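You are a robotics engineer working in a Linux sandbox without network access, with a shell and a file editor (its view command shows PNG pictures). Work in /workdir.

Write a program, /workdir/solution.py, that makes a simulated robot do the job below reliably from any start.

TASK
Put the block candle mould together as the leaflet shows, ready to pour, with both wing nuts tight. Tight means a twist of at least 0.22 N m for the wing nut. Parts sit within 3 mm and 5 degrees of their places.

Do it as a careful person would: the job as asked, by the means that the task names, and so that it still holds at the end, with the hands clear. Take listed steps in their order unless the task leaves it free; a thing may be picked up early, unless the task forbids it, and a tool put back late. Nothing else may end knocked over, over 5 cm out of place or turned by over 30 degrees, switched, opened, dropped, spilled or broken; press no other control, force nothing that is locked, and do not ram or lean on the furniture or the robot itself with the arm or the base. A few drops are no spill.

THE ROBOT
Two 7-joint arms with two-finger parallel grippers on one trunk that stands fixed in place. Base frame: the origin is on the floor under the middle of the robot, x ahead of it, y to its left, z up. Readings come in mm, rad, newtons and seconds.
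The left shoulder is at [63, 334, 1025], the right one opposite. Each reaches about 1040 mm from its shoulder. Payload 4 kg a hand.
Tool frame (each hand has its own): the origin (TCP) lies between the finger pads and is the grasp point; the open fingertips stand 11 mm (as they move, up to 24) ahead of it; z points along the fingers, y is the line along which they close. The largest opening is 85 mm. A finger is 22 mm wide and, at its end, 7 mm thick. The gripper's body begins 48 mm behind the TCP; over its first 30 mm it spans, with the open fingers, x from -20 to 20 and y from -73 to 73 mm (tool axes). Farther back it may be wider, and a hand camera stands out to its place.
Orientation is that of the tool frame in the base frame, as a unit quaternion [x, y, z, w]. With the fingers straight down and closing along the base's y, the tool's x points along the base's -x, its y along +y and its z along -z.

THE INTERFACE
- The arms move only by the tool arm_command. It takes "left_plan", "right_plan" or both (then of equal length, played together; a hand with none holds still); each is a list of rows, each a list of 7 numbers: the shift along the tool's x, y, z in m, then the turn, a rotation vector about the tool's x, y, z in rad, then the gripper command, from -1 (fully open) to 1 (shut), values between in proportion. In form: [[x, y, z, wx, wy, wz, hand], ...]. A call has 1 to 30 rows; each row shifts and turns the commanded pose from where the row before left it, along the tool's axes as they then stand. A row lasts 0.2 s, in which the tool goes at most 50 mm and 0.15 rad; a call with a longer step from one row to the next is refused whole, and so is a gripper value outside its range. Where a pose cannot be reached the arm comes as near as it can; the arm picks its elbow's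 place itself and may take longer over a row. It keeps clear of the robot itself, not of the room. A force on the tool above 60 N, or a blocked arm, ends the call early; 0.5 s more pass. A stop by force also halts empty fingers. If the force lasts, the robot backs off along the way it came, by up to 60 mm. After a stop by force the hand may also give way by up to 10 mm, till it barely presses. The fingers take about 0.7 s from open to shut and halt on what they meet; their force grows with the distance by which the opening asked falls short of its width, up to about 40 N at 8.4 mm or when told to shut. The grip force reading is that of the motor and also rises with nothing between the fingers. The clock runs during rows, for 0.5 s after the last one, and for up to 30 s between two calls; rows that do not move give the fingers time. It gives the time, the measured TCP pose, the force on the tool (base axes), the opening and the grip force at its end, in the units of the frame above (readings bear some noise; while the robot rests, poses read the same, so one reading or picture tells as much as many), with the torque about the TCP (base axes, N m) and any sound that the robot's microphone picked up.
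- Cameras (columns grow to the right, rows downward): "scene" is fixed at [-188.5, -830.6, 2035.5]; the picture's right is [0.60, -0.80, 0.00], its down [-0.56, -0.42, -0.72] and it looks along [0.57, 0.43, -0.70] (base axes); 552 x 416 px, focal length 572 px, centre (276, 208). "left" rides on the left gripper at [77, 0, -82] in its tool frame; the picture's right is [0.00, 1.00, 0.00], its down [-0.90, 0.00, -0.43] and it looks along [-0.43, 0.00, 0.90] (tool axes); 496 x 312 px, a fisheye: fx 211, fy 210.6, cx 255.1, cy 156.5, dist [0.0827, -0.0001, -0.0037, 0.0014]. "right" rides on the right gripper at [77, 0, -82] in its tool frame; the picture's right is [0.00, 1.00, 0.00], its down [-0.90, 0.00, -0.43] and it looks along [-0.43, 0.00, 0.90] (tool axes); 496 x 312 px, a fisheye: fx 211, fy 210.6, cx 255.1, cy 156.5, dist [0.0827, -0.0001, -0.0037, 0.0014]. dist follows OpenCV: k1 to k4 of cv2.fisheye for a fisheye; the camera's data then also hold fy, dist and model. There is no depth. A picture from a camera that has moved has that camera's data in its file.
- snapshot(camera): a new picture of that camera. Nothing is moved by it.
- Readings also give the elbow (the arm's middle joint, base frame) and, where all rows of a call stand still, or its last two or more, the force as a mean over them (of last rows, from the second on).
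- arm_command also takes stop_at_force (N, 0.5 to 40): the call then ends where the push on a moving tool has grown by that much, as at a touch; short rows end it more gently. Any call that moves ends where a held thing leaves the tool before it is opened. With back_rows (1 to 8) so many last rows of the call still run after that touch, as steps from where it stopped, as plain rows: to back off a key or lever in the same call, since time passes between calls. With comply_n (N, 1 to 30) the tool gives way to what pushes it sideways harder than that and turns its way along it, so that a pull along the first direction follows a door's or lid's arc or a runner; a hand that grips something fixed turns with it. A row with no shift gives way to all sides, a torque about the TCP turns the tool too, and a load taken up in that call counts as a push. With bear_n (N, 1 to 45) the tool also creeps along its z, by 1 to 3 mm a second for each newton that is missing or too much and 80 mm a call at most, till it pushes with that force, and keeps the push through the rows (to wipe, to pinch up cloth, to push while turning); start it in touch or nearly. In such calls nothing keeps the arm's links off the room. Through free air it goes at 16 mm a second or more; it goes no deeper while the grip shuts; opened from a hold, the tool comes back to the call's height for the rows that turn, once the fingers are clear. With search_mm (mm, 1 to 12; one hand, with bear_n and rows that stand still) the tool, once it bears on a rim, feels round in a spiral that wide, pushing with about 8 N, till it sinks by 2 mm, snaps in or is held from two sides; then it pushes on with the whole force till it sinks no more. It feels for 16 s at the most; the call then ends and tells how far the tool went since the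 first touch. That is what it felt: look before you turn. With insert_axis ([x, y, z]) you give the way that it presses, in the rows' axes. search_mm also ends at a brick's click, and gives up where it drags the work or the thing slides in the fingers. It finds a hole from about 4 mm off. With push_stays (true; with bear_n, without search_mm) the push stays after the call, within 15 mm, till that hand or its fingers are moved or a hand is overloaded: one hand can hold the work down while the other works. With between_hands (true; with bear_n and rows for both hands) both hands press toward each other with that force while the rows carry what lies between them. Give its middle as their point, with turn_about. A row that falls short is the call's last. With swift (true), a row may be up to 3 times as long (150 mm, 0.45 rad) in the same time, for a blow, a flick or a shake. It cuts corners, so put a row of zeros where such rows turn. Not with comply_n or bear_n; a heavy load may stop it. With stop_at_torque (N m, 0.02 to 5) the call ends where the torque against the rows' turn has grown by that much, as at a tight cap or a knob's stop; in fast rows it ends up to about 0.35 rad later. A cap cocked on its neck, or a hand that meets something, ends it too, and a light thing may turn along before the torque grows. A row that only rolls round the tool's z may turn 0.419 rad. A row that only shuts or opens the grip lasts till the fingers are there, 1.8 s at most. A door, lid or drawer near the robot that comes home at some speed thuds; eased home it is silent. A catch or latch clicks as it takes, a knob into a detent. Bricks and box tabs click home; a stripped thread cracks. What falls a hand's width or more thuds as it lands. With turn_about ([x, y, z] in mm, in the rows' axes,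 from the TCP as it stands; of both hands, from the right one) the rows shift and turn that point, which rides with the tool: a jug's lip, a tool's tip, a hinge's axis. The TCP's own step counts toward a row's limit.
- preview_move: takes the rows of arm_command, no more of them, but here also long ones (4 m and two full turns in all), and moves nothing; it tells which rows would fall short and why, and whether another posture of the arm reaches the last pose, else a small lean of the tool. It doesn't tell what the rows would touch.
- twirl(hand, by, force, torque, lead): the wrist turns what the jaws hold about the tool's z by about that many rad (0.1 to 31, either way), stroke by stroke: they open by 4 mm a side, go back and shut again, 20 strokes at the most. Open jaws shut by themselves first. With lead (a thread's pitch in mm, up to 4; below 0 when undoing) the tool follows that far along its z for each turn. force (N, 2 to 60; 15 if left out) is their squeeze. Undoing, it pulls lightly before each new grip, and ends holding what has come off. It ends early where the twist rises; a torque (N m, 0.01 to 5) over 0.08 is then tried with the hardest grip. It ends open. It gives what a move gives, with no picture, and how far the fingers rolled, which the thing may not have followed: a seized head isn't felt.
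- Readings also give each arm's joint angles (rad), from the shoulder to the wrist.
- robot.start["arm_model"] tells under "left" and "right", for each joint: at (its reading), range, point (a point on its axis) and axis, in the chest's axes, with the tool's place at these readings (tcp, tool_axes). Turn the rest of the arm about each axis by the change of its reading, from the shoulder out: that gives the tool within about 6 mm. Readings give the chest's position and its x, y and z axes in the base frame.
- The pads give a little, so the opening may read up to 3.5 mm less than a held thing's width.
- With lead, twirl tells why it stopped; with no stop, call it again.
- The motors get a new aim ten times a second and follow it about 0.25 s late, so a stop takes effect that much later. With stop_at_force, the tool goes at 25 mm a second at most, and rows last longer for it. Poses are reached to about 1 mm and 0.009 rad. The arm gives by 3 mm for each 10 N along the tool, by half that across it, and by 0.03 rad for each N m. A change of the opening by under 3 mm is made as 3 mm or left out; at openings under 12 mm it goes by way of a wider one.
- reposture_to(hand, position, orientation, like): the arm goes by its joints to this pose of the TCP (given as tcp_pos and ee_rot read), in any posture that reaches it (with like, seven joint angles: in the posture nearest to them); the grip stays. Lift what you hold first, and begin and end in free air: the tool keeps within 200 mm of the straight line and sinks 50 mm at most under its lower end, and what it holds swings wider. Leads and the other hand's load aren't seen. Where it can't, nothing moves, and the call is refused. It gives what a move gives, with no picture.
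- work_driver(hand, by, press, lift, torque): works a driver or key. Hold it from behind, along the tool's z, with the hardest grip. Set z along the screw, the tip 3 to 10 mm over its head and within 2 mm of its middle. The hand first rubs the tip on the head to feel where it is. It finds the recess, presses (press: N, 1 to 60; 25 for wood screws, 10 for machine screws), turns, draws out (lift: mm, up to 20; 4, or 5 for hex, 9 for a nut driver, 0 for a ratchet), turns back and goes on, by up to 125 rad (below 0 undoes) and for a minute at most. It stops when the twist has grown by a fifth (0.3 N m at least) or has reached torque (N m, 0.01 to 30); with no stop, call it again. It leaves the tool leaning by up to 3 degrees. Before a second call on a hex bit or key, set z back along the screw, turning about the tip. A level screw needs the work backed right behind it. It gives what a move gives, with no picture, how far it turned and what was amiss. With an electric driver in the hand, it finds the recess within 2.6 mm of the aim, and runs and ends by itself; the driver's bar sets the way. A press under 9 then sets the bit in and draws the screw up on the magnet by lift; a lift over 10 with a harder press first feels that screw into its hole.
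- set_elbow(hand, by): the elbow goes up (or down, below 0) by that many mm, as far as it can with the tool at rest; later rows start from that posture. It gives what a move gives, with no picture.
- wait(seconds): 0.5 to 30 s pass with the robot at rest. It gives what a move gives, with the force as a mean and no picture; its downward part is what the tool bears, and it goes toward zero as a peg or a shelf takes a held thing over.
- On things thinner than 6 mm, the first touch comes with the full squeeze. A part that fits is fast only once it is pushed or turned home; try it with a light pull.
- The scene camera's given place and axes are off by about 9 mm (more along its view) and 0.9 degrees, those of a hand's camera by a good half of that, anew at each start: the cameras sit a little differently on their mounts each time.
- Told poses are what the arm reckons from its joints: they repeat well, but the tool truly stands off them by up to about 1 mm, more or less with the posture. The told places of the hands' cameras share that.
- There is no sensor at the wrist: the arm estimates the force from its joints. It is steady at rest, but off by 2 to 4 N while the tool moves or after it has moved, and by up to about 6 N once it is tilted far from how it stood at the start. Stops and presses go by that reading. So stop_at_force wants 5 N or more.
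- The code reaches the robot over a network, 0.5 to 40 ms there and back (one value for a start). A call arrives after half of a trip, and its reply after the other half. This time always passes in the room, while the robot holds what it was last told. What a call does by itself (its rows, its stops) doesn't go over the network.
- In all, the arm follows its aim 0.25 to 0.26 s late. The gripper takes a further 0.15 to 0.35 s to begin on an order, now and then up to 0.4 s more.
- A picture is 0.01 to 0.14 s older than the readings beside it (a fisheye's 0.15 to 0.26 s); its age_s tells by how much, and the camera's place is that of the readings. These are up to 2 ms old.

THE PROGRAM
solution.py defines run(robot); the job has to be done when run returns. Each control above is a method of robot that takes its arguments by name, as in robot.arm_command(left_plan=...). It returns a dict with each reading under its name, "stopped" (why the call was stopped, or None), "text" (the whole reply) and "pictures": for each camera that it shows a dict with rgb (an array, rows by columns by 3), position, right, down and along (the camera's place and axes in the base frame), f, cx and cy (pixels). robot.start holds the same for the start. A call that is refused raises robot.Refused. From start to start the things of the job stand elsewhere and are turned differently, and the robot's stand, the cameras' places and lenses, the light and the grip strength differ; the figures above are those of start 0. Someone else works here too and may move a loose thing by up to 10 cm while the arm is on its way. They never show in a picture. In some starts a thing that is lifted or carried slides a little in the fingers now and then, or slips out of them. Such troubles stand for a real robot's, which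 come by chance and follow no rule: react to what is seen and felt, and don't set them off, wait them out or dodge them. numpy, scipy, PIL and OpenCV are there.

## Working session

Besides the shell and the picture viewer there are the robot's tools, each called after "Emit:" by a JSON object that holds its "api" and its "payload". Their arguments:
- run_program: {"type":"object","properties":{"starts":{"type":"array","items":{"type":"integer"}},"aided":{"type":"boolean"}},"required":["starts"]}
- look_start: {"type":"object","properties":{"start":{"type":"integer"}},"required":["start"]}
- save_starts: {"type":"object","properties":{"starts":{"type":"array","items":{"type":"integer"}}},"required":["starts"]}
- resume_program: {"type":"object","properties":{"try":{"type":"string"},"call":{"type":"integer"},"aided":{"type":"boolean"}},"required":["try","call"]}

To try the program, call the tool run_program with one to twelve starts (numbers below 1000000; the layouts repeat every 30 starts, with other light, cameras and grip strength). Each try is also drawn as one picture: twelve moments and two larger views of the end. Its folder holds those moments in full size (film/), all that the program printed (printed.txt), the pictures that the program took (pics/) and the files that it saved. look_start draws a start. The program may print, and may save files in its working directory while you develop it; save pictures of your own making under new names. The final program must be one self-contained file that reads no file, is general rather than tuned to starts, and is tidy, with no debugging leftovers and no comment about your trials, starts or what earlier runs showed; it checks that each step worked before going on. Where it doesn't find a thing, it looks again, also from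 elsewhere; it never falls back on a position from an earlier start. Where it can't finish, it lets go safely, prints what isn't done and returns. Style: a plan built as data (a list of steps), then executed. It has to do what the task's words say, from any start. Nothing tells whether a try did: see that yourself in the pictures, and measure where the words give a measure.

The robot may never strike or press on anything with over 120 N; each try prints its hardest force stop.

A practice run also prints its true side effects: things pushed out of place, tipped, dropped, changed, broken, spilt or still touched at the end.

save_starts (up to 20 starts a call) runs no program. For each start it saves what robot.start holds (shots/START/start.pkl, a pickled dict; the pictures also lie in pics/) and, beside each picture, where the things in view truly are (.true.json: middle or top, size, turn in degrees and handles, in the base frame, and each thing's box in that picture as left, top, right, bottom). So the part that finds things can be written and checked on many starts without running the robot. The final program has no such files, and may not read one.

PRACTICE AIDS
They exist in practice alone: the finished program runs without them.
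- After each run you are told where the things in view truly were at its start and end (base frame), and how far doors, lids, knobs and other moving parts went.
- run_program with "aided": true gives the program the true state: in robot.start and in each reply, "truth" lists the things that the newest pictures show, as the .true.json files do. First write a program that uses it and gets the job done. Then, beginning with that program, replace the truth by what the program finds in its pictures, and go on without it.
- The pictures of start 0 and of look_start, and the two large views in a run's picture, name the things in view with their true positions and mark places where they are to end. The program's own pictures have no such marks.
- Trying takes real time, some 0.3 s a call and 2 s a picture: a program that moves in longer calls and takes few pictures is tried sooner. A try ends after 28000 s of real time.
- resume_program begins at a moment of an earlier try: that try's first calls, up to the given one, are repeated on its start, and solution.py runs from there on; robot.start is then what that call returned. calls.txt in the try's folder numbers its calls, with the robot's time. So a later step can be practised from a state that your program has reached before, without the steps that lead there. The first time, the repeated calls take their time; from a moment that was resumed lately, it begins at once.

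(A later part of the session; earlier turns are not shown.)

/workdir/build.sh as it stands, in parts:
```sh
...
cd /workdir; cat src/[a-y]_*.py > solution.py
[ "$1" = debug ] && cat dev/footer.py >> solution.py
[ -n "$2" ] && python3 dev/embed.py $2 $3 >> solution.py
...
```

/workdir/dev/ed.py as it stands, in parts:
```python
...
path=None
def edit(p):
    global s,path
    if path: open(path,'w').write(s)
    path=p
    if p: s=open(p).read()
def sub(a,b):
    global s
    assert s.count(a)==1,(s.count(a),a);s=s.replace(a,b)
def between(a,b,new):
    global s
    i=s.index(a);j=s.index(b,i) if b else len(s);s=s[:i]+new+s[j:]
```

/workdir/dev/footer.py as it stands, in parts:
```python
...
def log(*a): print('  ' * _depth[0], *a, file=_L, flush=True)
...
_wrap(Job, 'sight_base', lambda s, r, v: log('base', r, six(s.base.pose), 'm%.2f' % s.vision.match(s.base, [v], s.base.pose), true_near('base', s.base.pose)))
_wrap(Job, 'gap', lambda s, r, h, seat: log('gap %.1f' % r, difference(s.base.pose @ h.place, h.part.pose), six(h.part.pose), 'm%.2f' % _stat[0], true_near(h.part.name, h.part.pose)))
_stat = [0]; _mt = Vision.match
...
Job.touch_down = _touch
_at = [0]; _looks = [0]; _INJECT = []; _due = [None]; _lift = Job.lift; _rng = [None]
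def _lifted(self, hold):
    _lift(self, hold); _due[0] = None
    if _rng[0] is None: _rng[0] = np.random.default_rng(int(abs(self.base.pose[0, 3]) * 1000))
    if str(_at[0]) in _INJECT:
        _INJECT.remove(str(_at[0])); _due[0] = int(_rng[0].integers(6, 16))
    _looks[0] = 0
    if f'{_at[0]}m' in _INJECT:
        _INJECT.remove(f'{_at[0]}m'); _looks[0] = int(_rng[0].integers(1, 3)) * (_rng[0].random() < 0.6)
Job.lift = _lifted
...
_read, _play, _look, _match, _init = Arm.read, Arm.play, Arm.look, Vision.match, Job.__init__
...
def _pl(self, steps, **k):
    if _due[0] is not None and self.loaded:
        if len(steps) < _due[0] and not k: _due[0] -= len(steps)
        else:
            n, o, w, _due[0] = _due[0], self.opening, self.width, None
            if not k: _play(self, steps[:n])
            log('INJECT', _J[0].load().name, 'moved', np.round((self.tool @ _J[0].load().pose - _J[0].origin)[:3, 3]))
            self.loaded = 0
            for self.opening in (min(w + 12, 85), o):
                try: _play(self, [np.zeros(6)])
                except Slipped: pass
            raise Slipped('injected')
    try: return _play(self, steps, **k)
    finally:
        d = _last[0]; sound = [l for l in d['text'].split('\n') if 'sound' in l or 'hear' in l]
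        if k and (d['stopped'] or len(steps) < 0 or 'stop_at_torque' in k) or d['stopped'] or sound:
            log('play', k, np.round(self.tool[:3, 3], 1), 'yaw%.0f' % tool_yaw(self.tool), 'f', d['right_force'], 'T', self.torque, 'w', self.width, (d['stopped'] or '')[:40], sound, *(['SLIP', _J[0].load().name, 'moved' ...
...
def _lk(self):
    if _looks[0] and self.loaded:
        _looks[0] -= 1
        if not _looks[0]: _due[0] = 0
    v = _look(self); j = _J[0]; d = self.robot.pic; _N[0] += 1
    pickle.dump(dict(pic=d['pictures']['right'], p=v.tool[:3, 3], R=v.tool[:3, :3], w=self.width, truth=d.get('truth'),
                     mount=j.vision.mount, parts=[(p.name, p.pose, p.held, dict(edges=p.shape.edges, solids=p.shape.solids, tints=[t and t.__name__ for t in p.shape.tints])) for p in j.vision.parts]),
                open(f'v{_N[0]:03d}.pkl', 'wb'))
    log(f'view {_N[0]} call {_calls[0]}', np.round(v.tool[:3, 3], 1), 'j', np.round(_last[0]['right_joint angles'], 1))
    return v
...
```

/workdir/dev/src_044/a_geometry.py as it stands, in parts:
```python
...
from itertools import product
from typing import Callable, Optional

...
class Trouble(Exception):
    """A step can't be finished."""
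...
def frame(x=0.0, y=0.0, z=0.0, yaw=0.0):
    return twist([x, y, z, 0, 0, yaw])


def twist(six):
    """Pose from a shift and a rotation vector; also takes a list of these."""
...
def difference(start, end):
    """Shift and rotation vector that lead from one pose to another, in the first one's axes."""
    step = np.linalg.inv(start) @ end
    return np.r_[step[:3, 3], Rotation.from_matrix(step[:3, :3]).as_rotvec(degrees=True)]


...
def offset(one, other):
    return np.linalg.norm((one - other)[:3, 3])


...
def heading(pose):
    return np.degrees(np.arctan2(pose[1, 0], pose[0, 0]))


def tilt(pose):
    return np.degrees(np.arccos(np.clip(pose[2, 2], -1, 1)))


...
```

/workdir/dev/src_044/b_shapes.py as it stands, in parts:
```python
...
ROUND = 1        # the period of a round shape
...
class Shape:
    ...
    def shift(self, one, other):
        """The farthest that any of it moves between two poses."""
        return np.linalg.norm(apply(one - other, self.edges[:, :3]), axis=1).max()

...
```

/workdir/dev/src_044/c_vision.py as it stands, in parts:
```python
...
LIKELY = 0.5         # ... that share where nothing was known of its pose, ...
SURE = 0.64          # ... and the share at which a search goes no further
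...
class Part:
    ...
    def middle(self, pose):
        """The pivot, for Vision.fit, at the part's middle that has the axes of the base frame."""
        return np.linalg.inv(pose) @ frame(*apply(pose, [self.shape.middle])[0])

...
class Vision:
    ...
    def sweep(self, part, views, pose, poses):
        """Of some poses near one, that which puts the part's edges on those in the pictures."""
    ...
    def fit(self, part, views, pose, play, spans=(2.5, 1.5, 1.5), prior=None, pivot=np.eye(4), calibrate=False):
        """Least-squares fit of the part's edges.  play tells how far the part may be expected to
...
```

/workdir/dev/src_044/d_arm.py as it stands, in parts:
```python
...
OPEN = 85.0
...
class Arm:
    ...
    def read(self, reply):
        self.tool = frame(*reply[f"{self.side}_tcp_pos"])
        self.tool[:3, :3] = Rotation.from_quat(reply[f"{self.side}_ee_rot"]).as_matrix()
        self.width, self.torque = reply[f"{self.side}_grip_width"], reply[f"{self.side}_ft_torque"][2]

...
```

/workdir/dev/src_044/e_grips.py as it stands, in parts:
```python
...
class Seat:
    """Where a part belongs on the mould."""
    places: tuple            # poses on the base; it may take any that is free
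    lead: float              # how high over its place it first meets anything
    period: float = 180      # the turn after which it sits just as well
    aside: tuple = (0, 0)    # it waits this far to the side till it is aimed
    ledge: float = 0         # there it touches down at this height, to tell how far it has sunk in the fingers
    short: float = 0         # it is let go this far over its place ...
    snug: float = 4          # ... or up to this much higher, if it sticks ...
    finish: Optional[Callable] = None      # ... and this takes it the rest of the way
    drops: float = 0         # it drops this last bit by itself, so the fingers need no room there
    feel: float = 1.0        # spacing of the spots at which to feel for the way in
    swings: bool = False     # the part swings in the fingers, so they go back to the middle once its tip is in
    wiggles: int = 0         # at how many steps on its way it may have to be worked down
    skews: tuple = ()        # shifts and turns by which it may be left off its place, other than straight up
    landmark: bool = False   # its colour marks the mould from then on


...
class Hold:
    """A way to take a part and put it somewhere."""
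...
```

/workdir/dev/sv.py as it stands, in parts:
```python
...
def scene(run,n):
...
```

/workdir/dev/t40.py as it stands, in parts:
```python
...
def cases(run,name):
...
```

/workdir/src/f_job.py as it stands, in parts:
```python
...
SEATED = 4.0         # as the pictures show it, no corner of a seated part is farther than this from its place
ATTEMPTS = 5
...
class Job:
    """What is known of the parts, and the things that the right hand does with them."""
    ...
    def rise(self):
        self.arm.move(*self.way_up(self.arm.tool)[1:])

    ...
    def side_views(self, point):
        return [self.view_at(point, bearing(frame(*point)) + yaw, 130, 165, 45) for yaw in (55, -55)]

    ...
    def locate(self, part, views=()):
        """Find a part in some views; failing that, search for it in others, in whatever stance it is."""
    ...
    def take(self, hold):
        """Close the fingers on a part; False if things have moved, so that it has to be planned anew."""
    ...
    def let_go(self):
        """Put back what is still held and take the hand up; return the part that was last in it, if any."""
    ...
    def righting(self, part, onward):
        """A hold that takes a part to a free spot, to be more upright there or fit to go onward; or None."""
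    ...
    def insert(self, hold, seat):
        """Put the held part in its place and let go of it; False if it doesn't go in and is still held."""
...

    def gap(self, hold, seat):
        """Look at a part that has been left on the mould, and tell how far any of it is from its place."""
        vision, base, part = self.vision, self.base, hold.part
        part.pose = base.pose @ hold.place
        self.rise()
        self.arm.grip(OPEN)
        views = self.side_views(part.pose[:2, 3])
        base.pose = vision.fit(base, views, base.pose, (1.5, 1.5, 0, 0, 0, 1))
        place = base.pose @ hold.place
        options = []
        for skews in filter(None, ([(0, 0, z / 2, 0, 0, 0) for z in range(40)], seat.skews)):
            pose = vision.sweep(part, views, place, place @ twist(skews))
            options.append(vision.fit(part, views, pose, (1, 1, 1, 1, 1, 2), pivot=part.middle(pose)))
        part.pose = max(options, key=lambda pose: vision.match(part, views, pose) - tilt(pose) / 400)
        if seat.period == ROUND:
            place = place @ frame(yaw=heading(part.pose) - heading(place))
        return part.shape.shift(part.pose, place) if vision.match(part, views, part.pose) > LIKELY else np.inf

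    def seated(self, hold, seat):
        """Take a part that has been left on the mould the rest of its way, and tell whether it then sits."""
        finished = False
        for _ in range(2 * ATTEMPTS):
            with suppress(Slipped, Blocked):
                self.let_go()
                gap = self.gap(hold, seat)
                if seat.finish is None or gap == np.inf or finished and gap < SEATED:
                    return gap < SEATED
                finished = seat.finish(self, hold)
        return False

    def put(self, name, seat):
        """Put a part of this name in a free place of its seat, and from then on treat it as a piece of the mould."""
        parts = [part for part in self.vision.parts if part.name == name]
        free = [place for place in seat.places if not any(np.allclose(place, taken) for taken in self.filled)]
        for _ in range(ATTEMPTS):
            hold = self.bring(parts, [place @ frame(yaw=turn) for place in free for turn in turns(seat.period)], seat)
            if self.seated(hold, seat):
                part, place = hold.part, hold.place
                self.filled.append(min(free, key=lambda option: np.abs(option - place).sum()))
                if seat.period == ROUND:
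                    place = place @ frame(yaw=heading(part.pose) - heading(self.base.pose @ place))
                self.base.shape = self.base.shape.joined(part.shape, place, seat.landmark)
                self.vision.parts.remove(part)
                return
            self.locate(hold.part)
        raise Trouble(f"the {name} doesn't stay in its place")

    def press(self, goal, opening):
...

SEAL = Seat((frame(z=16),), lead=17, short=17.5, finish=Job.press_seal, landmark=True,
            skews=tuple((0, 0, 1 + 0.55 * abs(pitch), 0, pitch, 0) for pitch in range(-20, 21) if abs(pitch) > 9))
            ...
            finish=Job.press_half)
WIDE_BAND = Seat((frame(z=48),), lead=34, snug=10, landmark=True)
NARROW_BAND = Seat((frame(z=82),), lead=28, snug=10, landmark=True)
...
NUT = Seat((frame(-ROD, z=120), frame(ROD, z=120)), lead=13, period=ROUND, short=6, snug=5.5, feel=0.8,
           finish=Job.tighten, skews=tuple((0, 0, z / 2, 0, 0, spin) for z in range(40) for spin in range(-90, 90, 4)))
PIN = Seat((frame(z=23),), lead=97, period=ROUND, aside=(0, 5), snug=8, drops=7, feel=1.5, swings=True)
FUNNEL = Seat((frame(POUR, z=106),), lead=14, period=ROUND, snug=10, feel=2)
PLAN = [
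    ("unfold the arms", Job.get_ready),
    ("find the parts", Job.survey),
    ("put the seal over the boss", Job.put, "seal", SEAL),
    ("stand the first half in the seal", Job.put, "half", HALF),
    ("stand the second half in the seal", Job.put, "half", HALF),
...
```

```bash
cd /workdir && export OMP_NUM_THREADS=1 OPENBLAS_NUM_THREADS=1 && (python3 dev/t40.py '042_start21*' '038_*' > /tmp/a.txt &  python3 dev/t40.py '042_start2[23]*' '03[4-7]_*' > /tmp/b.txt; wait); cat /tmp/a.txt /tmp/b.txt | python3 -c "
import sys,re
R=[]
for l in sys.stdin:
    m=re.findall(r' m(\d\.\d\d)',l);R.append((float(m[2])-float(m[0]),l.strip()))
R.sort(reverse=True);print(len(R));print('\n'.join('%.2f %s'%r for r in R[:14]))
"
```

```text
122
-0.03 4_start47 35 up m0.70 s114 [ 1  1  1  1 -1] | best m0.67 s110 [ 4  1  0  1 -4] | far m0.67 s110 [ 4  1  0  1 -4] | ] tilt 0 1.1s
-0.04 8_start57 41 up m0.74 s131 [0 1 1 0 0] | best m0.74 s131 [ 0  1  0  1 -1] | far m0.70 s114 [ 4  1 -1  1 -5] | ] tilt 0 1.2s
-0.05 _start220 34 up m0.75 s133 [ 1  1  0  1 -1] | best m0.70 s119 [-5  1  2  0  4] | far m0.70 s119 [-5  1  2  0  4] |  1.3s
-0.06 8_start53 39 up m0.75 s134 [ 1  0  1  0 -1] | best m0.69 s115 [-5  1  1  0  4] | far m0.69 s115 [-5  1  1  0  4] | ] tilt 0 1.2s
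-0.07 _start224 68 up m0.82 s154 [ 1  1  1  0 -1] | best m0.81 s152 [0 1 1 0 0] | far m0.75 s138 [ 5  1  0  1 -3] |  1.1s
-0.07 _start216 31 up m0.80 s150 [0 0 0 0 0] | best m0.79 s149 [ 0  0  0  0 -1] | far m0.73 s125 [ 6  0 -1  1 -6] |  1.1s
-0.07 8_start44 69 up m0.64 s 97 [ 1  1  1  0 -1] | best m0.57 s 81 [ 4  2  0  1 -3] | far m0.57 s 81 [ 4  2  0  1 -3] | ] tilt 0 1.1s
-0.07 4_start52 42 up m0.77 s144 [0 1 1 0 0] | best m0.76 s133 [ 0  1 -1  1  0] | far m0.70 s125 [ 4  1  0  0 -3] | ] tilt 0 1.1s
-0.07 4_start42 33 up m0.77 s155 [ 0 -1  1  0  0] | best m0.78 s158 [ 0 -1  1 -1  0] | far m0.70 s131 [ 7 -1  1 -1 -5] | ] tilt 0 1.4s
-0.08 _start226 43 up m0.88 s177 [-1  0  1  0  0] | best m0.89 s181 [-1  0  1  0  0] | far m0.80 s162 [ 5  0  1  0 -5] |  1.2s
-0.08 _start225 36 up m0.71 s120 [0 1 0 1 0] | best m0.63 s 99 [ 5  1  0  1 -3] | far m0.63 s 99 [ 5  1  0  1 -3] |  1.1s
-0.08 8_start33 53 up m0.76 s137 [ 0  0  1  0 -1] | best m0.77 s140 [ 0  0  1  0 -1] | far m0.68 s109 [ 7  1 -1  1 -6] | ] tilt 0 1.1s
-0.08 4_start42 55 up m0.66 s106 [ 0  0  0  0 -1] | best m0.68 s111 [ 0  0  0  0 -1] | far m0.58 s 84 [ 4  0  0  0 -3] | ] tilt 0 1.1s
-0.09 _start210 25 up m0.84 s188 [0 0 1 0 0] | best m0.75 s165 [ 4  0  0  0 -3] | far m0.75 s165 [ 4  0  0  0 -3] |  1.1s
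```

```bash
cd /workdir && export OMP_NUM_THREADS=1 OPENBLAS_NUM_THREADS=1 && for n in seal half nut; do echo -n "$n: "; grep -h -A3 ">gap $n" runs/03[4-9]*/log.txt runs/04[0-4]*/log.txt | grep -E "^ *gap " | awk '{print $2}' | sort -rg | head -12 | tr '\n' ' '; echo; done
PYTHONPATH=dev python3 - <<'E'
from ed import *
edit('src/f_job.py')
between('    def gap(self','    def put(self','''    def gap(self, hold, seat):
        """Look at a part that has been left on the mould; tell how far any of it is from its place, and how surely."""
        vision, base, part = self.vision, self.base, hold.part
        part.pose = base.pose @ hold.place
        self.rise()
        self.arm.grip(OPEN)
        views = self.side_views(part.pose[:2, 3])
        base.pose = vision.fit(base, views, base.pose, (1.5, 1.5, 0, 0, 0, 1))
        place = base.pose @ hold.place
        options = []
        for skews in ([(0, 0, z / 2, 0, 0, 0) for z in range(40)], *seat.skews):
            poses = place @ twist(skews)
            pose = vision.sweep(part, views, poses[0], poses)
            options.append(vision.fit(part, views, pose, (1, 1, 1, 1, 1, 2), pivot=part.middle(pose)))
        part.pose = max(options, key=lambda pose: vision.match(part, views, pose) - min(tilt(pose), 25) / 400)
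        if seat.period == ROUND:
            place = place @ frame(yaw=heading(part.pose) - heading(place))
        return part.shape.shift(part.pose, place), vision.match(part, views, part.pose)

    def seated(self, hold, seat):
        """Take a part that was left on the mould the rest of its way; if it doesn't sit then, find it and say so."""
        finished, match = not seat.finish, 0
        for _ in range(2 * ATTEMPTS):
            with suppress(Slipped, Blocked):
                self.let_go()
                gap, match = self.gap(hold, seat)
                if finished and gap < SEATED and match > LIKELY:
                    return True
                if not seat.finish or gap > seat.short + seat.snug + SEATED or match <= LIKELY:
                    break
                finished = seat.finish(self, hold)
        if match < SURE:
            self.locate(hold.part)
        return False

''')
sub('''                return
            self.locate(hold.part)
        raise Trouble(f"the {name} doesn't''','''                return
        raise Trouble(f"the {name} doesn't''')
between('SEAL = Seat','WIDE_BAND = ','''COCKED = [[(0, 0, 1 + 0.55 * pitch, 0, side * pitch, 0) for pitch in range(10, 21)] for side in (1, -1)]
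TIPPED = [[(x, 0, z + 0.5 * max(pitch, 0), 0, pitch + more, 0)
           for x, z, more in product(np.arange(20, -4, -1.5), range(0, 11, 2), (0, -2, 2))]
          for pitch in (*range(-58, -9, 6), 10, 16, 22)]
SPUN = [[(0, 0, z / 2, 0, 0, spin) for z in range(40) for spin in range(0, 180, 4)]]

SEAL = Seat((frame(z=16),), lead=17, short=17.5, finish=Job.press_seal, skews=COCKED, landmark=True)
HALF = Seat((frame(z=20), frame(z=20, yaw=180)), lead=12, period=360, aside=(8, 0), ledge=8.4, snug=6, feel=0.9,
            finish=Job.press_half, skews=TIPPED)
''')
between('           finish=Job.tighten, skews','PIN = Seat','           finish=Job.tighten, skews=SPUN)\n')
edit('src/e_grips.py')
sub('''    skews: tuple = ()        # shifts and turns by which it may be left off its place, other than straight up''',
'''    skews: Sequence = ()     # groups of like shifts and turns by which it may be off its place, other than straight up''')
edit('src/a_geometry.py')
sub('Callable, Optional','Callable, Optional, Sequence')
edit('dev/footer.py')
sub("log('gap %.1f' % r,","log('gap %.1f' % r[0],")
sub("""_looks[0] = int(_rng[0].integers(1, 3)) * (_rng[0].random() < 0.6)""","""_looks[0] = int(_rng[0].integers(1, 3)); _rows[0] = int(_rng[0].integers(*((4, 11) if _looks[0] == 1 else (1, 7))))""")
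sub("_at = [0]; _looks = [0];","_at = [0]; _rows = [0]; _looks = [0];")
sub("if len(steps) < _due[0] and not k: _due[0]","if len(steps) < _due[0] and (not k or _rows[0]): _due[0]")
sub("            if not k: _play(self, steps[:n])","            if not k or _rows[0]: _play(self, steps[:n], **k)")
sub("if not _looks[0]: _due[0] = 0","if not _looks[0]: _due[0] = _rows[0]")
sub("    _looks[0] = 0\n","    _looks[0] = _rows[0] = 0\n")
edit(None)
E
awk 'length>120' src/*.py; cat build.sh
cat > dev/t41.py <<'E'
"""replay Job.gap on logged views; for parts off their place, plan the re-take. t41.py name glob..."""
import sys,re,glob,time;sys.path.insert(0,'/workdir/dev')
from sv import *
exec(open('/workdir/dev/t40.py').read().split('def groups')[0].split('from sv import *')[1])
name=sys.argv[1];seat=[s[3] for s in PLAN if len(s)>2 and s[2]==name][0]
class A:
    def grip(s,*a): pass
for run in sorted(r.split('/')[-2] for g in sys.argv[2:] for r in glob.glob(f'/workdir/runs/{g}/log.txt')):
    for vs,line in cases(run,name):
        V,a=scene(run,vs[0]);b=scene(run,vs[1])[1];base=V.parts[0]
        part=min((p for p in V.parts if p.name==name),key=lambda p:offset(p.pose,base.pose))
        j=Job.__new__(Job);j.vision,j.base,j.arm=V,base,A();j.rise=lambda:0;j.side_views=lambda p:[a,b]
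        h=Hold(part,None,0,None,np.linalg.inv(base.pose)@part.pose);g,m=j.gap(h,seat)
        old=float(line.split()[1]);d=difference(base.pose@h.place,part.pose)
        if abs(old-g)>0.7 and not (old==np.inf and m<=LIKELY):
            print(run,vs[0],'old',line[:62],'| new %.1f m%.2f'%(g,m),np.round(d,1),line[-8:],flush=True)
            if g>seat.short+seat.snug+4 and m>SURE:
                t=time.time();r=j.righting(part,lambda ps:True);print('    righting',r and (r.grip.width,r.grip.at,round(180-tilt(part.pose@r.tool)),round(r.cost,1)),'%.1fs'%(time.time()-t))
        else: print('.',end='',flush=True)
E
(python3 dev/t41.py half '045_*' '042_*' > /tmp/a.txt; python3 dev/t41.py nut '042_*' >> /tmp/a.txt ) &  python3 dev/t41.py seal '04*' '03[4-9]_*' > /tmp/b.txt; wait; cat /tmp/a.txt; echo; cat /tmp/b.txt
```

```text
seal: 23.2 22.4 21.7 21.0 20.9 19.8 17.7 16.3 16.2 16.1 16.0 15.9 
half: 2.1 2.0 2.0 2.0 1.9 1.9 1.9 1.9 1.9 1.9 1.8 1.8 
nut: 7.6 7.5 7.5 7.4 7.3 7.3 7.3 7.2 7.1 7.1 7.1 7.1 
#!/bin/bash
# ./build.sh [debug [RUN STEP [experiment.py]]]   (env STOP=n: skip steps from n on)
cd /workdir; cat src/[a-y]_*.py > solution.py
[ "$1" = debug ] && cat dev/footer.py >> solution.py
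[ -n "$2" ] && python3 dev/embed.py $2 $3 >> solution.py
[ -n "$4" ] && cat $4 >> solution.py
[ -n "$STOP" ] && echo "_STOP = $STOP" >> solution.py
[ -n "$ONLY" ] && echo "_ONLY = [$ONLY]" >> solution.py
[ -n "$INJECT" ] && echo "_INJECT += '$INJECT'.split(',')" >> solution.py
python3 -m py_compile solution.py && wc -l solution.py
................................................045_start63 59 old gap inf [-1.32 -0.53  0.17 -0.01  0.26 -0.98] [ 645.16 -238.84 | new 75.0 m0.68 [  9.   -0.2   0.5   0.3 -53.8  -1.3]  tilt 55
    righting (36, (12, 0), 1, np.float64(18.7)) 0.7s
..045_start66 32 old gap 5.4 [ 4.26 -0.55  0.46  0.31 -4.61  1.44] [ 626.79 -218.66 | new 13.2 m0.77 [  9.4   0.5   4.1   0.2 -10.1   1.6]  tilt 10
    righting (2.8, (21.6, 0), 10, np.float64(7.7)) 1.1s
045_start66 34 old gap 2.9 [ 1.55  0.02 -0.45  0.6  -2.58  0.89] [ 626.45 -221.45 | new 13.3 m0.82 [  9.2   0.6   3.7   0.1 -12.1   1.3]  tilt 12
    righting (2.8, (21.6, 0), 12, np.float64(8.7)) 1.2s
....045_start73 33 old gap 1.4 [ 0.02 -1.24 -0.1  -0.66 -0.17 -0.32] [ 705.55 -231.05 | new 6.4 m0.55 [ 5.8  0.2  0.5  0.  -4.6  0.2] ] tilt 0
.........045_start83 39 old gap inf [-0.78 -0.01 -2.04  0.9  -0.51  0.17] [ 625.5  -205.6  | new 19.0 m0.82 [  8.6  -0.3   0.7   0.  -16.8   1.6]  tilt 17
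    righting (2.8, (21.6, 0), 17, np.float64(10.5)) 1.0s
045_start87 202 old gap inf [-1.99  0.43 16.7   0.61  0.84 -0.57] [ 622.18 -220.26 | new 40.6 m0.53 [16.  -0.9 14.7  1.  13.7  6.7]  tilt 12
................................................
..............034_start48 15 old gap 12.0 [-0.91 -0.94 10.08 -3.21  0.67  0.44] [ 652.08 -235.7 | new 9.8 m0.69 [-0.4  0.2  6.7 -1.2 -4.5 -0.7] ] tilt 1
...034_start50 15 old gap 9.4 [-0.08  0.18  7.59 -1.89 -1.55  2.57] [ 622.43 -226.19 | new 21.6 m0.72 [ -1.2  -0.1  11.    0.2 -18.5   0.1]  tilt 18
034_start50 17 old gap 7.7 [-0.84 -0.12  7.01  0.12  0.41  2.89] [ 622.   -225.76 | new 10.9 m0.71 [-0.6 -0.   5.2 -0.6 -9.4  0.7]  tilt 12
....035_start50 1 old gap 20.9 [ -1.18  -0.54   9.39  -2.29 -18.5   -0.26] [ 621.54  | new 22.5 m0.70 [ -1.4   0.   11.7   0.9 -18.1   0.2]  tilt 18
035_start50 3 old gap 21.7 [ 0.59  0.18 11.54  4.64 14.94 -0.43] [ 622.39 -227.0 | new 18.6 m0.71 [ 0.4 -0.8  9.7  0.5 15.5  0.2]  tilt 15
...036_start50 3 old gap 10.6 [-0.39 -0.7   9.13 -3.02  0.05 -0.76] [ 621.08 -226.2 | new 14.6 m0.73 [-0.2 -0.2  7.3  5.5 -8.7 -3.1]  tilt 16
.....038_start38 15 old gap 13.8 [-0.24 -0.9  12.66 -1.89 -0.44  0.01] [ 635.16 -225.4 | new 10.9 m0.65 [-0.6  0.4  5.5 -1.6  8.4  1.8] ] tilt 1
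..........038_start57 17 old gap 14.5 [-0.53  0.15 12.55 -3.26  0.82 -0.79] [ 622.01 -218.1 | new 15.7 m0.62 [ -0.4   0.2   7.5  -1.9 -12.8  -2.9]  tilt 12
...........................042_start231 17 old gap 7.8 [ 0.14 -0.84  5.51  3.48  1.15 -0.66] [ 653.22 -239.16 | new 9.6 m0.67 [ 0.6 -0.6  4.7 -0.  -8.7  1.7] 6] m0.60
.........045_start73 15 old gap 21.7 [ -0.88  -1.21  11.06  -0.74 -18.1   -1.04] [ 704.82  | new 12.2 m0.66 [-0.3 -0.7  7.8  0.4  7.6  0.4] ] tilt 2
045_start73 17 old gap 18.5 [ -0.81  -0.59   8.87   2.03 -15.36  -1.19] [ 705.36  | new 11.8 m0.62 [-0.7 -0.5  6.3  2.7  7.8  0.6] ] tilt 6
.........
```

```bash
cd /workdir && export OMP_NUM_THREADS=1 OPENBLAS_NUM_THREADS=1 && sed -i 's|min(tilt(pose), 25) / 400|min(tilt(pose), 5) / 100|' src/f_job.py && (python3 dev/t41.py half '045_*' '038_*' > /tmp/a.txt; python3 dev/t41.py nut '038_*' >> /tmp/a.txt ) &  cd /workdir; sleep 1; OMP_NUM_THREADS=1 python3 dev/t41.py seal '04*' '03[4-9]_*' > /tmp/b.txt; wait; cat /tmp/a.txt; echo; cat /tmp/b.txt
```

```text
..............................045_start63 59 old gap inf [-1.32 -0.53  0.17 -0.01  0.26 -0.98] [ 645.16 -238.84 | new 75.0 m0.68 [  9.   -0.2   0.5   0.3 -53.8  -1.3]  tilt 55
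    righting (36, (12, 0), 1, np.float64(18.7)) 0.7s
..045_start66 32 old gap 5.4 [ 4.26 -0.55  0.46  0.31 -4.61  1.44] [ 626.79 -218.66 | new 13.2 m0.77 [  9.4   0.5   4.1   0.2 -10.1   1.6]  tilt 10
    righting (2.8, (21.6, 0), 10, np.float64(7.7)) 1.3s
045_start66 34 old gap 2.9 [ 1.55  0.02 -0.45  0.6  -2.58  0.89] [ 626.45 -221.45 | new 13.3 m0.82 [  9.2   0.6   3.7   0.1 -12.1   1.3]  tilt 12
    righting (2.8, (21.6, 0), 12, np.float64(8.7)) 1.2s
..............045_start83 39 old gap inf [-0.78 -0.01 -2.04  0.9  -0.51  0.17] [ 625.5  -205.6  | new 19.0 m0.82 [  8.6  -0.3   0.7   0.  -16.8   1.6]  tilt 17
    righting (2.8, (21.6, 0), 17, np.float64(10.5)) 1.0s
045_start87 202 old gap inf [-1.99  0.43 16.7   0.61  0.84 -0.57] [ 622.18 -220.26 | new 40.6 m0.53 [16.  -0.9 14.7  1.  13.7  6.7]  tilt 12
................
..............034_start48 15 old gap 12.0 [-0.91 -0.94 10.08 -3.21  0.67  0.44] [ 652.08 -235.7 | new 9.8 m0.69 [-0.4  0.2  6.7 -1.2 -4.5 -0.7] ] tilt 1
...034_start50 15 old gap 9.4 [-0.08  0.18  7.59 -1.89 -1.55  2.57] [ 622.43 -226.19 | new 21.6 m0.72 [ -1.2  -0.1  11.    0.2 -18.5   0.1]  tilt 18
034_start50 17 old gap 7.7 [-0.84 -0.12  7.01  0.12  0.41  2.89] [ 622.   -225.76 | new 10.9 m0.71 [-0.6 -0.   5.2 -0.6 -9.4  0.7]  tilt 12
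....035_start50 1 old gap 20.9 [ -1.18  -0.54   9.39  -2.29 -18.5   -0.26] [ 621.54  | new 22.5 m0.70 [ -1.4   0.   11.7   0.9 -18.1   0.2]  tilt 18
035_start50 3 old gap 21.7 [ 0.59  0.18 11.54  4.64 14.94 -0.43] [ 622.39 -227.0 | new 18.6 m0.71 [ 0.4 -0.8  9.7  0.5 15.5  0.2]  tilt 15
...036_start50 3 old gap 10.6 [-0.39 -0.7   9.13 -3.02  0.05 -0.76] [ 621.08 -226.2 | new 14.6 m0.73 [-0.2 -0.2  7.3  5.5 -8.7 -3.1]  tilt 16
.....038_start38 15 old gap 13.8 [-0.24 -0.9  12.66 -1.89 -0.44  0.01] [ 635.16 -225.4 | new 10.9 m0.65 [-0.6  0.4  5.5 -1.6  8.4  1.8] ] tilt 1
..........038_start57 17 old gap 14.5 [-0.53  0.15 12.55 -3.26  0.82 -0.79] [ 622.01 -218.1 | new 24.5 m0.63 [-0.2  0.5 11.3 -2.2 22.3  1.4]  tilt 12
...........................042_start231 17 old gap 7.8 [ 0.14 -0.84  5.51  3.48  1.15 -0.66] [ 653.22 -239.16 | new 9.6 m0.67 [ 0.6 -0.6  4.7 -0.  -8.7  1.7] 6] m0.60
.........045_start73 15 old gap 21.7 [ -0.88  -1.21  11.06  -0.74 -18.1   -1.04] [ 704.82  | new 12.2 m0.66 [-0.3 -0.7  7.8  0.4  7.6  0.4] ] tilt 2
045_start73 17 old gap 18.5 [ -0.81  -0.59   8.87   2.03 -15.36  -1.19] [ 705.36  | new 11.8 m0.62 [-0.7 -0.5  6.3  2.7  7.8  0.6] ] tilt 6
.045_start73 21 old gap 10.4 [-0.2   0.52  5.22 -0.4  -8.39 -2.1 ] [ 706.93 -230.6 | new 1.2 m0.62 [ 0.2 -0.3 -0.3  0.2  0.2 -1. ] ] tilt 0
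.......
```

```bash
cd /workdir && export OMP_NUM_THREADS=1 OPENBLAS_NUM_THREADS=1 && sed -i 's|min(tilt(pose), 5) / 100|np.sqrt(tilt(pose)) / 40|' src/f_job.py; (python3 dev/t41.py half '045_*' '034_*' > /tmp/a.txt; python3 dev/t41.py nut '034_*' >> /tmp/a.txt ) &  python3 dev/t41.py seal '04*' '03[4-9]_*' > /tmp/b.txt; wait; cat /tmp/a.txt | cut -c1-30,90-; echo; cat /tmp/b.txt | cut -c1-50,85-; ONLY=2,3,4,5 INJECT=3m,4m ./build.sh debug; awk 'length>120' src/*.py
```

```text
..............................0.01  0.26 -0.98] [ 645.16 -238.84 | new 75.0 m0.68 [  9.   -0.2   0.5   0.3 -53.8  -1.3]  tilt 55
    righting (36, (12, 0), 1, 
..045_start66 32 old gap 5.4 [ 13.2 m0.77 [  9.4   0.5   4.1   0.2 -10.1   1.6]  tilt 10
    righting (2.8, (21.6, 0), 
045_start66 34 old gap 2.9 [ 13.3 m0.82 [  9.2   0.6   3.7   0.1 -12.1   1.3]  tilt 12
    righting (2.8, (21.6, 0), 
..............045_start83 39 o205.6  | new 19.0 m0.82 [  8.6  -0.3   0.7   0.  -16.8   1.6]  tilt 17
    righting (2.8, (21.6, 0), 
045_start87 202 old gap inf [-40.6 m0.53 [16.  -0.9 14.7  1.  13.7  6.7]  tilt 12
..............................

..............034_start48 15 old gap 12.0 [-0.91 -2.08 -235.7 | new 9.8 m0.69 [-0.4  0.2  6.7 -1.2 -4.5 -0.7] ] tilt 1
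...034_start50 15 old gap 9.4 [-0.08  0.18  7.59 - | new 21.6 m0.72 [ -1.2  -0.1  11.    0.2 -18.5   0.1]  tilt 18
034_start50 17 old gap 7.7 [-0.84 -0.12  7.01  0.1new 10.9 m0.71 [-0.6 -0.   5.2 -0.6 -9.4  0.7]  tilt 12
....035_start50 1 old gap 20.9 [ -1.18  -0.54   9. | new 22.5 m0.70 [ -1.4   0.   11.7   0.9 -18.1   0.2]  tilt 18
035_start50 3 old gap 21.7 [ 0.59  0.18 11.54  4.6ew 18.6 m0.71 [ 0.4 -0.8  9.7  0.5 15.5  0.2]  tilt 15
...036_start50 3 old gap 10.6 [-0.39 -0.7   9.13 -| new 14.6 m0.73 [-0.2 -0.2  7.3  5.5 -8.7 -3.1]  tilt 16
.....038_start38 15 old gap 13.8 [-0.24 -0.9  12.6.4 | new 10.9 m0.65 [-0.6  0.4  5.5 -1.6  8.4  1.8] ] tilt 1
.......................042_start217 17 old gap 19..15   0.31] [ 655.19  | new 13.1 m0.55 [ 0.6  1.  10.6 -1.8 -3.1  0.5] 5] m0.60
..............042_start231 17 old gap 7.8 [ 0.14 -3.22 -239.16 | new 9.6 m0.67 [ 0.6 -0.6  4.7 -0.  -8.7  1.7] 6] m0.60
.........045_start73 15 old gap 21.7 [ -0.88  -1.204.82  | new 12.2 m0.66 [-0.3 -0.7  7.8  0.4  7.6  0.4] ] tilt 2
045_start73 17 old gap 18.5 [ -0.81  -0.59   8.87 new 11.8 m0.62 [-0.7 -0.5  6.3  2.7  7.8  0.6] ] tilt 6
.045_start73 21 old gap 10.4 [-0.2   0.52  5.22 -0 new 1.2 m0.62 [ 0.2 -0.3 -0.3  0.2  0.2 -1. ] ] tilt 0
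.......
1936 solution.py
```

Emit:
{"api": "run_program", "payload": {"starts": [121,123,124,126,127,128,130,134], "aided": true}}

```text
start 121: the program ran to its end; ended at 1546 s after 940 calls; force stops 0; side effects: none; picture: runs/047_start121/film.png
truly, at the start (base frame, mm): mould base middle [612.0, -222.0, 967.0], turned -79.0 degrees; mould seal middle [637.0, -79.0, 906.0], turned -93.0 degrees; mould half middle [665.0, 23.0, 945.0], turned -100.0 degrees; mould half middle [672.0, 144.0, 945.0], turned 91.0 degrees; wide clamp band middle [536.0, -67.0, 907.0], turned -98.0 degrees; narrow clamp band middle [573.0, 58.0, 907.0], turned -89.0 degrees; mould bridge middle [582.0, -466.0, 921.0], turned -111.0 degrees; wick pin middle [730.0, -470.0, 968.0], turned -111.0 degrees; filling funnel middle [698.0, -554.0, 963.0], turned -111.0 degrees; wing nut middle [659.0, -447.0, 918.0], turned -119.0 degrees; wing nut middle [627.0, -532.0, 918.0], turned -103.0 degrees; fittings rack middle [647.0, -491.0, 922.0], turned -111.0 degrees
truly, at the end (base frame, mm): mould base middle [612.0, -222.0, 967.0], turned -79.0 degrees; mould seal middle [612.0, -223.0, 922.0], turned -79.0 degrees; mould half middle [609.0, -209.0, 965.0], turned 101.0 degrees; mould half middle [683.0, 42.0, 914.0], turned -134.0 degrees; wide clamp band middle [612.0, -222.0, 955.0], turned -79.0 degrees; narrow clamp band middle [573.0, 58.0, 907.0], turned -89.0 degrees; mould bridge middle [582.0, -466.0, 921.0], turned -111.0 degrees; wick pin middle [730.0, -470.0, 968.0], turned -111.0 degrees; filling funnel middle [698.0, -554.0, 963.0], turned -111.0 degrees; wing nut middle [659.0, -447.0, 918.0], turned -119.0 degrees; wing nut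 middle [627.0, -532.0, 918.0], turned -103.0 degrees; fittings rack middle [647.0, -491.0, 922.0], turned -111.0 degrees
truly, parts that move: top black chest drawer slides from 0 (shut) to 353 (open) mm: 0 at the start, 0 to 0 on the way, 0 at the end; second black chest drawer slides from 0 (shut) to 353 (open) mm: 0 at the start, 0 to 0 on the way, 0 at the end
FAILED 3 the half can't be brought to its place
The mould is ready to pour.

start 123: the program ran to its end; ended at 3323 s after 1985 calls; force stops 0; side effects: none; picture: runs/047_start123/film.png
truly, at the start (base frame, mm): mould base middle [646.0, -240.0, 967.0], turned -89.0 degrees; mould seal middle [678.0, -69.0, 906.0], turned -97.0 degrees; mould half middle [656.0, 66.0, 945.0], turned -61.0 degrees; mould half middle [662.0, 150.0, 945.0], turned 115.0 degrees; wide clamp band middle [561.0, -98.0, 907.0], turned -123.0 degrees; narrow clamp band middle [569.0, 11.0, 907.0], turned -63.0 degrees; mould bridge middle [598.0, -482.0, 921.0], turned -103.0 degrees; wick pin middle [745.0, -466.0, 968.0], turned -103.0 degrees; filling funnel middle [725.0, -553.0, 963.0], turned -103.0 degrees; wing nut middle [671.0, -453.0, 918.0], turned -111.0 degrees; wing nut middle [651.0, -541.0, 918.0], turned -95.0 degrees; fittings rack middle [666.0, -498.0, 922.0], turned -103.0 degrees
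truly, at the end (base frame, mm): mould base middle [646.0, -240.0, 967.0], turned -89.0 degrees; mould seal middle [645.0, -241.0, 922.0], turned -89.0 degrees; mould half middle [646.0, -229.0, 947.0], turned -89.0 degrees; mould half middle [645.0, -268.0, 996.0], turned 91.0 degrees; wide clamp band middle [560.0, -107.0, 907.0], turned -119.0 degrees; narrow clamp band middle [569.0, 11.0, 907.0], turned -63.0 degrees; mould bridge middle [598.0, -482.0, 921.0], turned -103.0 degrees; wick pin middle [745.0, -466.0, 968.0], turned -103.0 degrees; filling funnel middle [725.0, -553.0, 963.0], turned -103.0 degrees; wing nut middle [671.0, -453.0, 918.0], turned -111.0 degrees; wing nut middle [651.0, -541.0, 918.0], turned -95.0 degrees; fittings rack middle [666.0, -498.0, 922.0], turned -103.0 degrees
truly, parts that move: top black chest drawer slides from 0 (shut) to 353 (open) mm: 0 at the start, 0 to 0 on the way, 0 at the end; second black chest drawer slides from 0 (shut) to 353 (open) mm: 0 at the start, 0 to 0 on the way, 0 at the end
FAILED 3 the half can't be brought to its place
FAILED 4 the half can't be found
FAILED 5 the wide band can't be brought to its place
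The mould is ready to pour.

start 124: the program ran to its end; ended at 780 s after 504 calls; force stops 0; side effects: none; picture: runs/047_start124/film.png
truly, at the start (base frame, mm): mould base middle [617.0, -214.0, 967.0], turned -74.0 degrees; mould seal middle [665.0, -46.0, 906.0], turned -88.0 degrees; mould half middle [683.0, 57.0, 945.0], turned -67.0 degrees; mould half middle [569.0, 157.0, 945.0], turned 102.0 degrees; wide clamp band middle [571.0, -14.0, 907.0], turned -107.0 degrees; narrow clamp band middle [558.0, 77.0, 907.0], turned -73.0 degrees; mould bridge middle [577.0, -455.0, 921.0], turned -91.0 degrees; wick pin middle [717.0, -407.0, 968.0], turned -91.0 degrees; filling funnel middle [717.0, -497.0, 963.0], turned -91.0 degrees; wing nut middle [643.0, -411.0, 918.0], turned -99.0 degrees; wing nut middle [641.0, -501.0, 918.0], turned -83.0 degrees
truly, at the end (base frame, mm): mould base middle [617.0, -214.0, 967.0], turned -74.0 degrees; mould seal middle [617.0, -214.0, 922.0], turned -74.0 degrees; mould half middle [621.0, -228.0, 965.0], turned -74.0 degrees; mould half middle [706.0, -159.0, 913.0], turned 128.0 degrees; wide clamp band middle [618.0, -214.0, 955.0], turned -74.0 degrees; narrow clamp band middle [558.0, 77.0, 907.0], turned -73.0 degrees; mould bridge middle [577.0, -455.0, 921.0], turned -91.0 degrees; wick pin middle [717.0, -407.0, 968.0], turned -91.0 degrees; filling funnel middle [717.0, -497.0, 963.0], turned -91.0 degrees; wing nut middle [643.0, -411.0, 918.0], turned -99.0 degrees; wing nut middle [641.0, -501.0, 918.0], turned -83.0 degrees; fittings rack middle [647.0, -456.0, 922.0], turned -91.0 degrees
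truly, parts that move: top black chest drawer slides from 0 (shut) to 353 (open) mm: 0 at the start, 0 to 0 on the way, 0 at the end; second black chest drawer slides from 0 (shut) to 353 (open) mm: 0 at the start, 0 to 0 on the way, 0 at the end
FAILED 3 the half can't be found
The mould is ready to pour.

start 126: the program ran to its end; ended at 8345 s after 6701 calls; force stops 0; side effects: none; picture: runs/047_start126/film.png
truly, at the start (base frame, mm): mould base middle [625.0, -223.0, 967.0], turned -89.0 degrees; mould seal middle [640.0, -73.0, 906.0], turned -89.0 degrees; mould half middle [639.0, 52.0, 945.0], turned -83.0 degrees; mould half middle [560.0, 163.0, 945.0], turned 75.0 degrees; wide clamp band middle [566.0, -76.0, 907.0], turned -80.0 degrees; narrow clamp band middle [556.0, 86.0, 907.0], turned -109.0 degrees; mould bridge middle [562.0, -452.0, 921.0], turned -97.0 degrees; wick pin middle [707.0, -420.0, 968.0], turned -97.0 degrees; filling funnel middle [696.0, -509.0, 963.0], turned -97.0 degrees; wing nut middle [632.0, -415.0, 918.0], turned -105.0 degrees; wing nut middle [621.0, -505.0, 918.0], turned -89.0 degrees
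truly, at the end (base frame, mm): mould base middle [625.0, -223.0, 967.0], turned -89.0 degrees; mould seal middle [625.0, -223.0, 922.0], turned -89.0 degrees; mould half middle [625.0, -212.0, 947.0], turned -90.0 degrees; mould half middle [74.0, 195.0, 59.0], turned -7.0 degrees; wide clamp band middle [576.0, -85.0, 907.0], turned 0.0 degrees; narrow clamp band middle [556.0, 86.0, 907.0], turned -109.0 degrees; mould bridge middle [562.0, -452.0, 921.0], turned -97.0 degrees; wick pin middle [707.0, -420.0, 968.0], turned -97.0 degrees; filling funnel middle [696.0, -509.0, 963.0], turned -97.0 degrees; wing nut middle [632.0, -415.0, 918.0], turned -105.0 degrees; wing nut middle [621.0, -505.0, 918.0], turned -89.0 degrees; fittings rack middle [632.0, -460.0, 922.0], turned -97.0 degrees
truly, parts that move: top black chest drawer slides from 0 (shut) to 353 (open) mm: 0 at the start, 0 to 0 on the way, 0 at the end; second black chest drawer slides from 0 (shut) to 353 (open) mm: 0 at the start, 0 to 0 on the way, 0 at the end
FAILED 3 the half can't be found
FAILED 4 the half can't be found
FAILED 5 the wide band can't be brought to its place
The mould is ready to pour.

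start 127: the program ran to its end; ended at 2089 s after 1247 calls; force stops 0; side effects: mould band wide on the floor; picture: runs/047_start127/film.png
truly, at the start (base frame, mm): mould base middle [654.0, -232.0, 967.0], turned -81.0 degrees; mould seal middle [620.0, -86.0, 906.0], turned -74.0 degrees; mould half middle [651.0, 60.0, 945.0], turned -89.0 degrees; mould half middle [573.0, 168.0, 945.0], turned 96.0 degrees; wide clamp band middle [544.0, 9.0, 907.0], turned -88.0 degrees; narrow clamp band middle [673.0, 125.0, 907.0], turned -68.0 degrees; mould bridge middle [615.0, -504.0, 921.0], turned -66.0 degrees; wick pin middle [722.0, -401.0, 968.0], turned -66.0 degrees; filling funnel middle [759.0, -483.0, 963.0], turned -66.0 degrees; wing nut middle [656.0, -436.0, 918.0], turned -74.0 degrees; wing nut middle [693.0, -518.0, 918.0], turned -58.0 degrees; fittings rack middle [679.0, -475.0, 922.0], turned -66.0 degrees
truly, at the end (base frame, mm): mould base middle [654.0, -232.0, 967.0], turned -81.0 degrees; mould seal middle [655.0, -232.0, 922.0], turned -81.0 degrees; mould half middle [653.0, -221.0, 947.0], turned -81.0 degrees; mould half middle [659.0, -260.0, 996.0], turned 99.0 degrees; wide clamp band middle [254.0, -138.0, 7.0], turned -48.0 degrees; narrow clamp band middle [673.0, 125.0, 907.0], turned -68.0 degrees; mould bridge middle [615.0, -504.0, 921.0], turned -66.0 degrees; wick pin middle [722.0, -401.0, 968.0], turned -66.0 degrees; filling funnel middle [759.0, -483.0, 963.0], turned -66.0 degrees; wing nut middle [656.0, -436.0, 918.0], turned -74.0 degrees; wing nut middle [693.0, -518.0, 918.0], turned -58.0 degrees; fittings rack middle [679.0, -475.0, 922.0], turned -66.0 degrees
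truly, parts that move: top black chest drawer slides from 0 (shut) to 353 (open) mm: 0 at the start, 0 to 0 on the way, 0 at the end; second black chest drawer slides from 0 (shut) to 353 (open) mm: 0 at the start, 0 to 0 on the way, 0 at the end
FAILED 3 the half can't be brought to its place
FAILED 4 the half can't be found
FAILED 5 the base can't be found
The mould is ready to pour.

start 128: the program ran to its end; ended at 1034 s after 669 calls; force stops 0; side effects: none; picture: runs/047_start128/film.png
truly, at the start (base frame, mm): mould base middle [637.0, -226.0, 967.0], turned -87.0 degrees; mould seal middle [655.0, -58.0, 906.0], turned -91.0 degrees; mould half middle [655.0, 53.0, 945.0], turned -71.0 degrees; mould half middle [641.0, 155.0, 945.0], turned 121.0 degrees; wide clamp band middle [570.0, -74.0, 907.0], turned -102.0 degrees; narrow clamp band middle [559.0, 58.0, 907.0], turned -51.0 degrees; mould bridge middle [565.0, -502.0, 921.0], turned -81.0 degrees; wick pin middle [695.0, -431.0, 968.0], turned -81.0 degrees; filling funnel middle [709.0, -519.0, 963.0], turned -81.0 degrees; wing nut middle [622.0, -447.0, 918.0], turned -89.0 degrees; wing nut middle [636.0, -536.0, 918.0], turned -73.0 degrees; fittings rack middle [634.0, -491.0, 922.0], turned -81.0 degrees; leaflet middle [808.0, 94.0, 1033.0], turned -88.0 degrees
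truly, at the end (base frame, mm): mould base middle [637.0, -226.0, 967.0], turned -87.0 degrees; mould seal middle [637.0, -227.0, 922.0], turned -87.0 degrees; mould half middle [636.0, -216.0, 947.0], turned -87.0 degrees; mould half middle [634.0, -255.0, 996.0], turned 93.0 degrees; wide clamp band middle [740.0, -260.0, 907.0], turned -113.0 degrees; narrow clamp band middle [559.0, 58.0, 907.0], turned -51.0 degrees; mould bridge middle [565.0, -502.0, 921.0], turned -81.0 degrees; wick pin middle [695.0, -431.0, 968.0], turned -81.0 degrees; filling funnel middle [709.0, -519.0, 963.0], turned -81.0 degrees; wing nut middle [622.0, -447.0, 918.0], turned -89.0 degrees; wing nut middle [636.0, -536.0, 918.0], turned -73.0 degrees; fittings rack middle [634.0, -491.0, 922.0], turned -81.0 degrees
truly, parts that move: top black chest drawer slides from 0 (shut) to 353 (open) mm: 0 at the start, 0 to 0 on the way, 0 at the end; second black chest drawer slides from 0 (shut) to 353 (open) mm: 0 at the start, 0 to 0 on the way, 0 at the end
FAILED 3 the half can't be found
FAILED 4 the half can't be found
FAILED 5 the base can't be found
The mould is ready to pour.

start 130: the program ran to its end; ended at 3160 s after 1875 calls; force stops 0; side effects: none; picture: runs/047_start130/film.png
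truly, at the start (base frame, mm): mould base middle [627.0, -198.0, 967.0], turned -89.0 degrees; mould seal middle [684.0, -16.0, 906.0], turned -81.0 degrees; mould half middle [685.0, 82.0, 945.0], turned -91.0 degrees; mould half middle [662.0, 142.0, 945.0], turned 77.0 degrees; wide clamp band middle [567.0, -15.0, 907.0], turned -78.0 degrees; narrow clamp band middle [549.0, 115.0, 907.0], turned -100.0 degrees; mould bridge middle [591.0, -403.0, 921.0], turned -92.0 degrees; wick pin middle [732.0, -358.0, 968.0], turned -92.0 degrees; filling funnel middle [730.0, -447.0, 963.0], turned -92.0 degrees; wing nut middle [657.0, -360.0, 918.0], turned -100.0 degrees; wing nut middle [655.0, -450.0, 918.0], turned -84.0 degrees; leaflet middle [833.0, 26.0, 1033.0], turned -89.0 degrees
truly, at the end (base frame, mm): mould base middle [627.0, -198.0, 967.0], turned -89.0 degrees; mould seal middle [626.0, -198.0, 922.0], turned -89.0 degrees; mould half middle [627.0, -187.0, 947.0], turned -89.0 degrees; mould half middle [626.0, -226.0, 996.0], turned 92.0 degrees; wide clamp band middle [572.0, -8.0, 907.0], turned -76.0 degrees; narrow clamp band middle [549.0, 115.0, 907.0], turned -100.0 degrees; mould bridge middle [591.0, -403.0, 921.0], turned -92.0 degrees; wick pin middle [732.0, -358.0, 968.0], turned -92.0 degrees; filling funnel middle [730.0, -447.0, 963.0], turned -92.0 degrees; wing nut middle [657.0, -360.0, 918.0], turned -100.0 degrees; wing nut middle [655.0, -450.0, 918.0], turned -84.0 degrees; fittings rack middle [661.0, -405.0, 922.0], turned -92.0 degrees
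truly, parts that move: top black chest drawer slides from 0 (shut) to 353 (open) mm: 0 at the start, 0 to 0 on the way, 0 at the end; second black chest drawer slides from 0 (shut) to 353 (open) mm: 0 at the start, 0 to 0 on the way, 0 at the end
FAILED 3 the half can't be brought to its place
FAILED 4 the half can't be found
FAILED 5 the wide band can't be brought to its place
The mould is ready to pour.

start 134: the program ran to its end; ended at 2092 s after 1254 calls; force stops 0; side effects: none; picture: runs/047_start134/film.png
truly, at the start (base frame, mm): mould base middle [623.0, -217.0, 967.0], turned -76.0 degrees; mould seal middle [639.0, -21.0, 906.0], turned -97.0 degrees; mould half middle [640.0, 59.0, 945.0], turned -95.0 degrees; mould half middle [674.0, 127.0, 945.0], turned 94.0 degrees; wide clamp band middle [547.0, -26.0, 907.0], turned -103.0 degrees; narrow clamp band middle [549.0, 78.0, 907.0], turned -106.0 degrees; mould bridge middle [581.0, -459.0, 921.0], turned -88.0 degrees; wick pin middle [719.0, -405.0, 968.0], turned -88.0 degrees; filling funnel middle [722.0, -495.0, 963.0], turned -88.0 degrees; wing nut middle [644.0, -412.0, 918.0], turned -96.0 degrees; wing nut middle [647.0, -502.0, 918.0], turned -80.0 degrees; leaflet middle [822.0, 59.0, 1033.0], turned -93.0 degrees
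truly, at the end (base frame, mm): mould base middle [623.0, -217.0, 967.0], turned -76.0 degrees; mould seal middle [623.0, -217.0, 922.0], turned 104.0 degrees; mould half middle [621.0, -206.0, 947.0], turned -76.0 degrees; mould half middle [629.0, -244.0, 996.0], turned 103.0 degrees; wide clamp band middle [547.0, -26.0, 907.0], turned -103.0 degrees; narrow clamp band middle [549.0, 78.0, 907.0], turned -106.0 degrees; mould bridge middle [581.0, -459.0, 921.0], turned -88.0 degrees; wick pin middle [719.0, -405.0, 968.0], turned -88.0 degrees; filling funnel middle [722.0, -495.0, 963.0], turned -88.0 degrees; wing nut middle [644.0, -412.0, 918.0], turned -96.0 degrees; wing nut middle [647.0, -502.0, 918.0], turned -80.0 degrees; fittings rack middle [651.0, -457.0, 922.0], turned -88.0 degrees
truly, parts that move: top black chest drawer slides from 0 (shut) to 353 (open) mm: 0 at the start, 0 to 0 on the way, 0 at the end; second black chest drawer slides from 0 (shut) to 353 (open) mm: 0 at the start, 0 to 0 on the way, 0 at the end; window handle turns from 0 (shut) to 90 (open) degrees: 0 at the start, 0 to 0 on the way, 0 at the end
FAILED 3 the half can't be brought to its place
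FAILED 4 the half can't be found
FAILED 5 there is no room to take the wide band
The mould is ready to pour.
```

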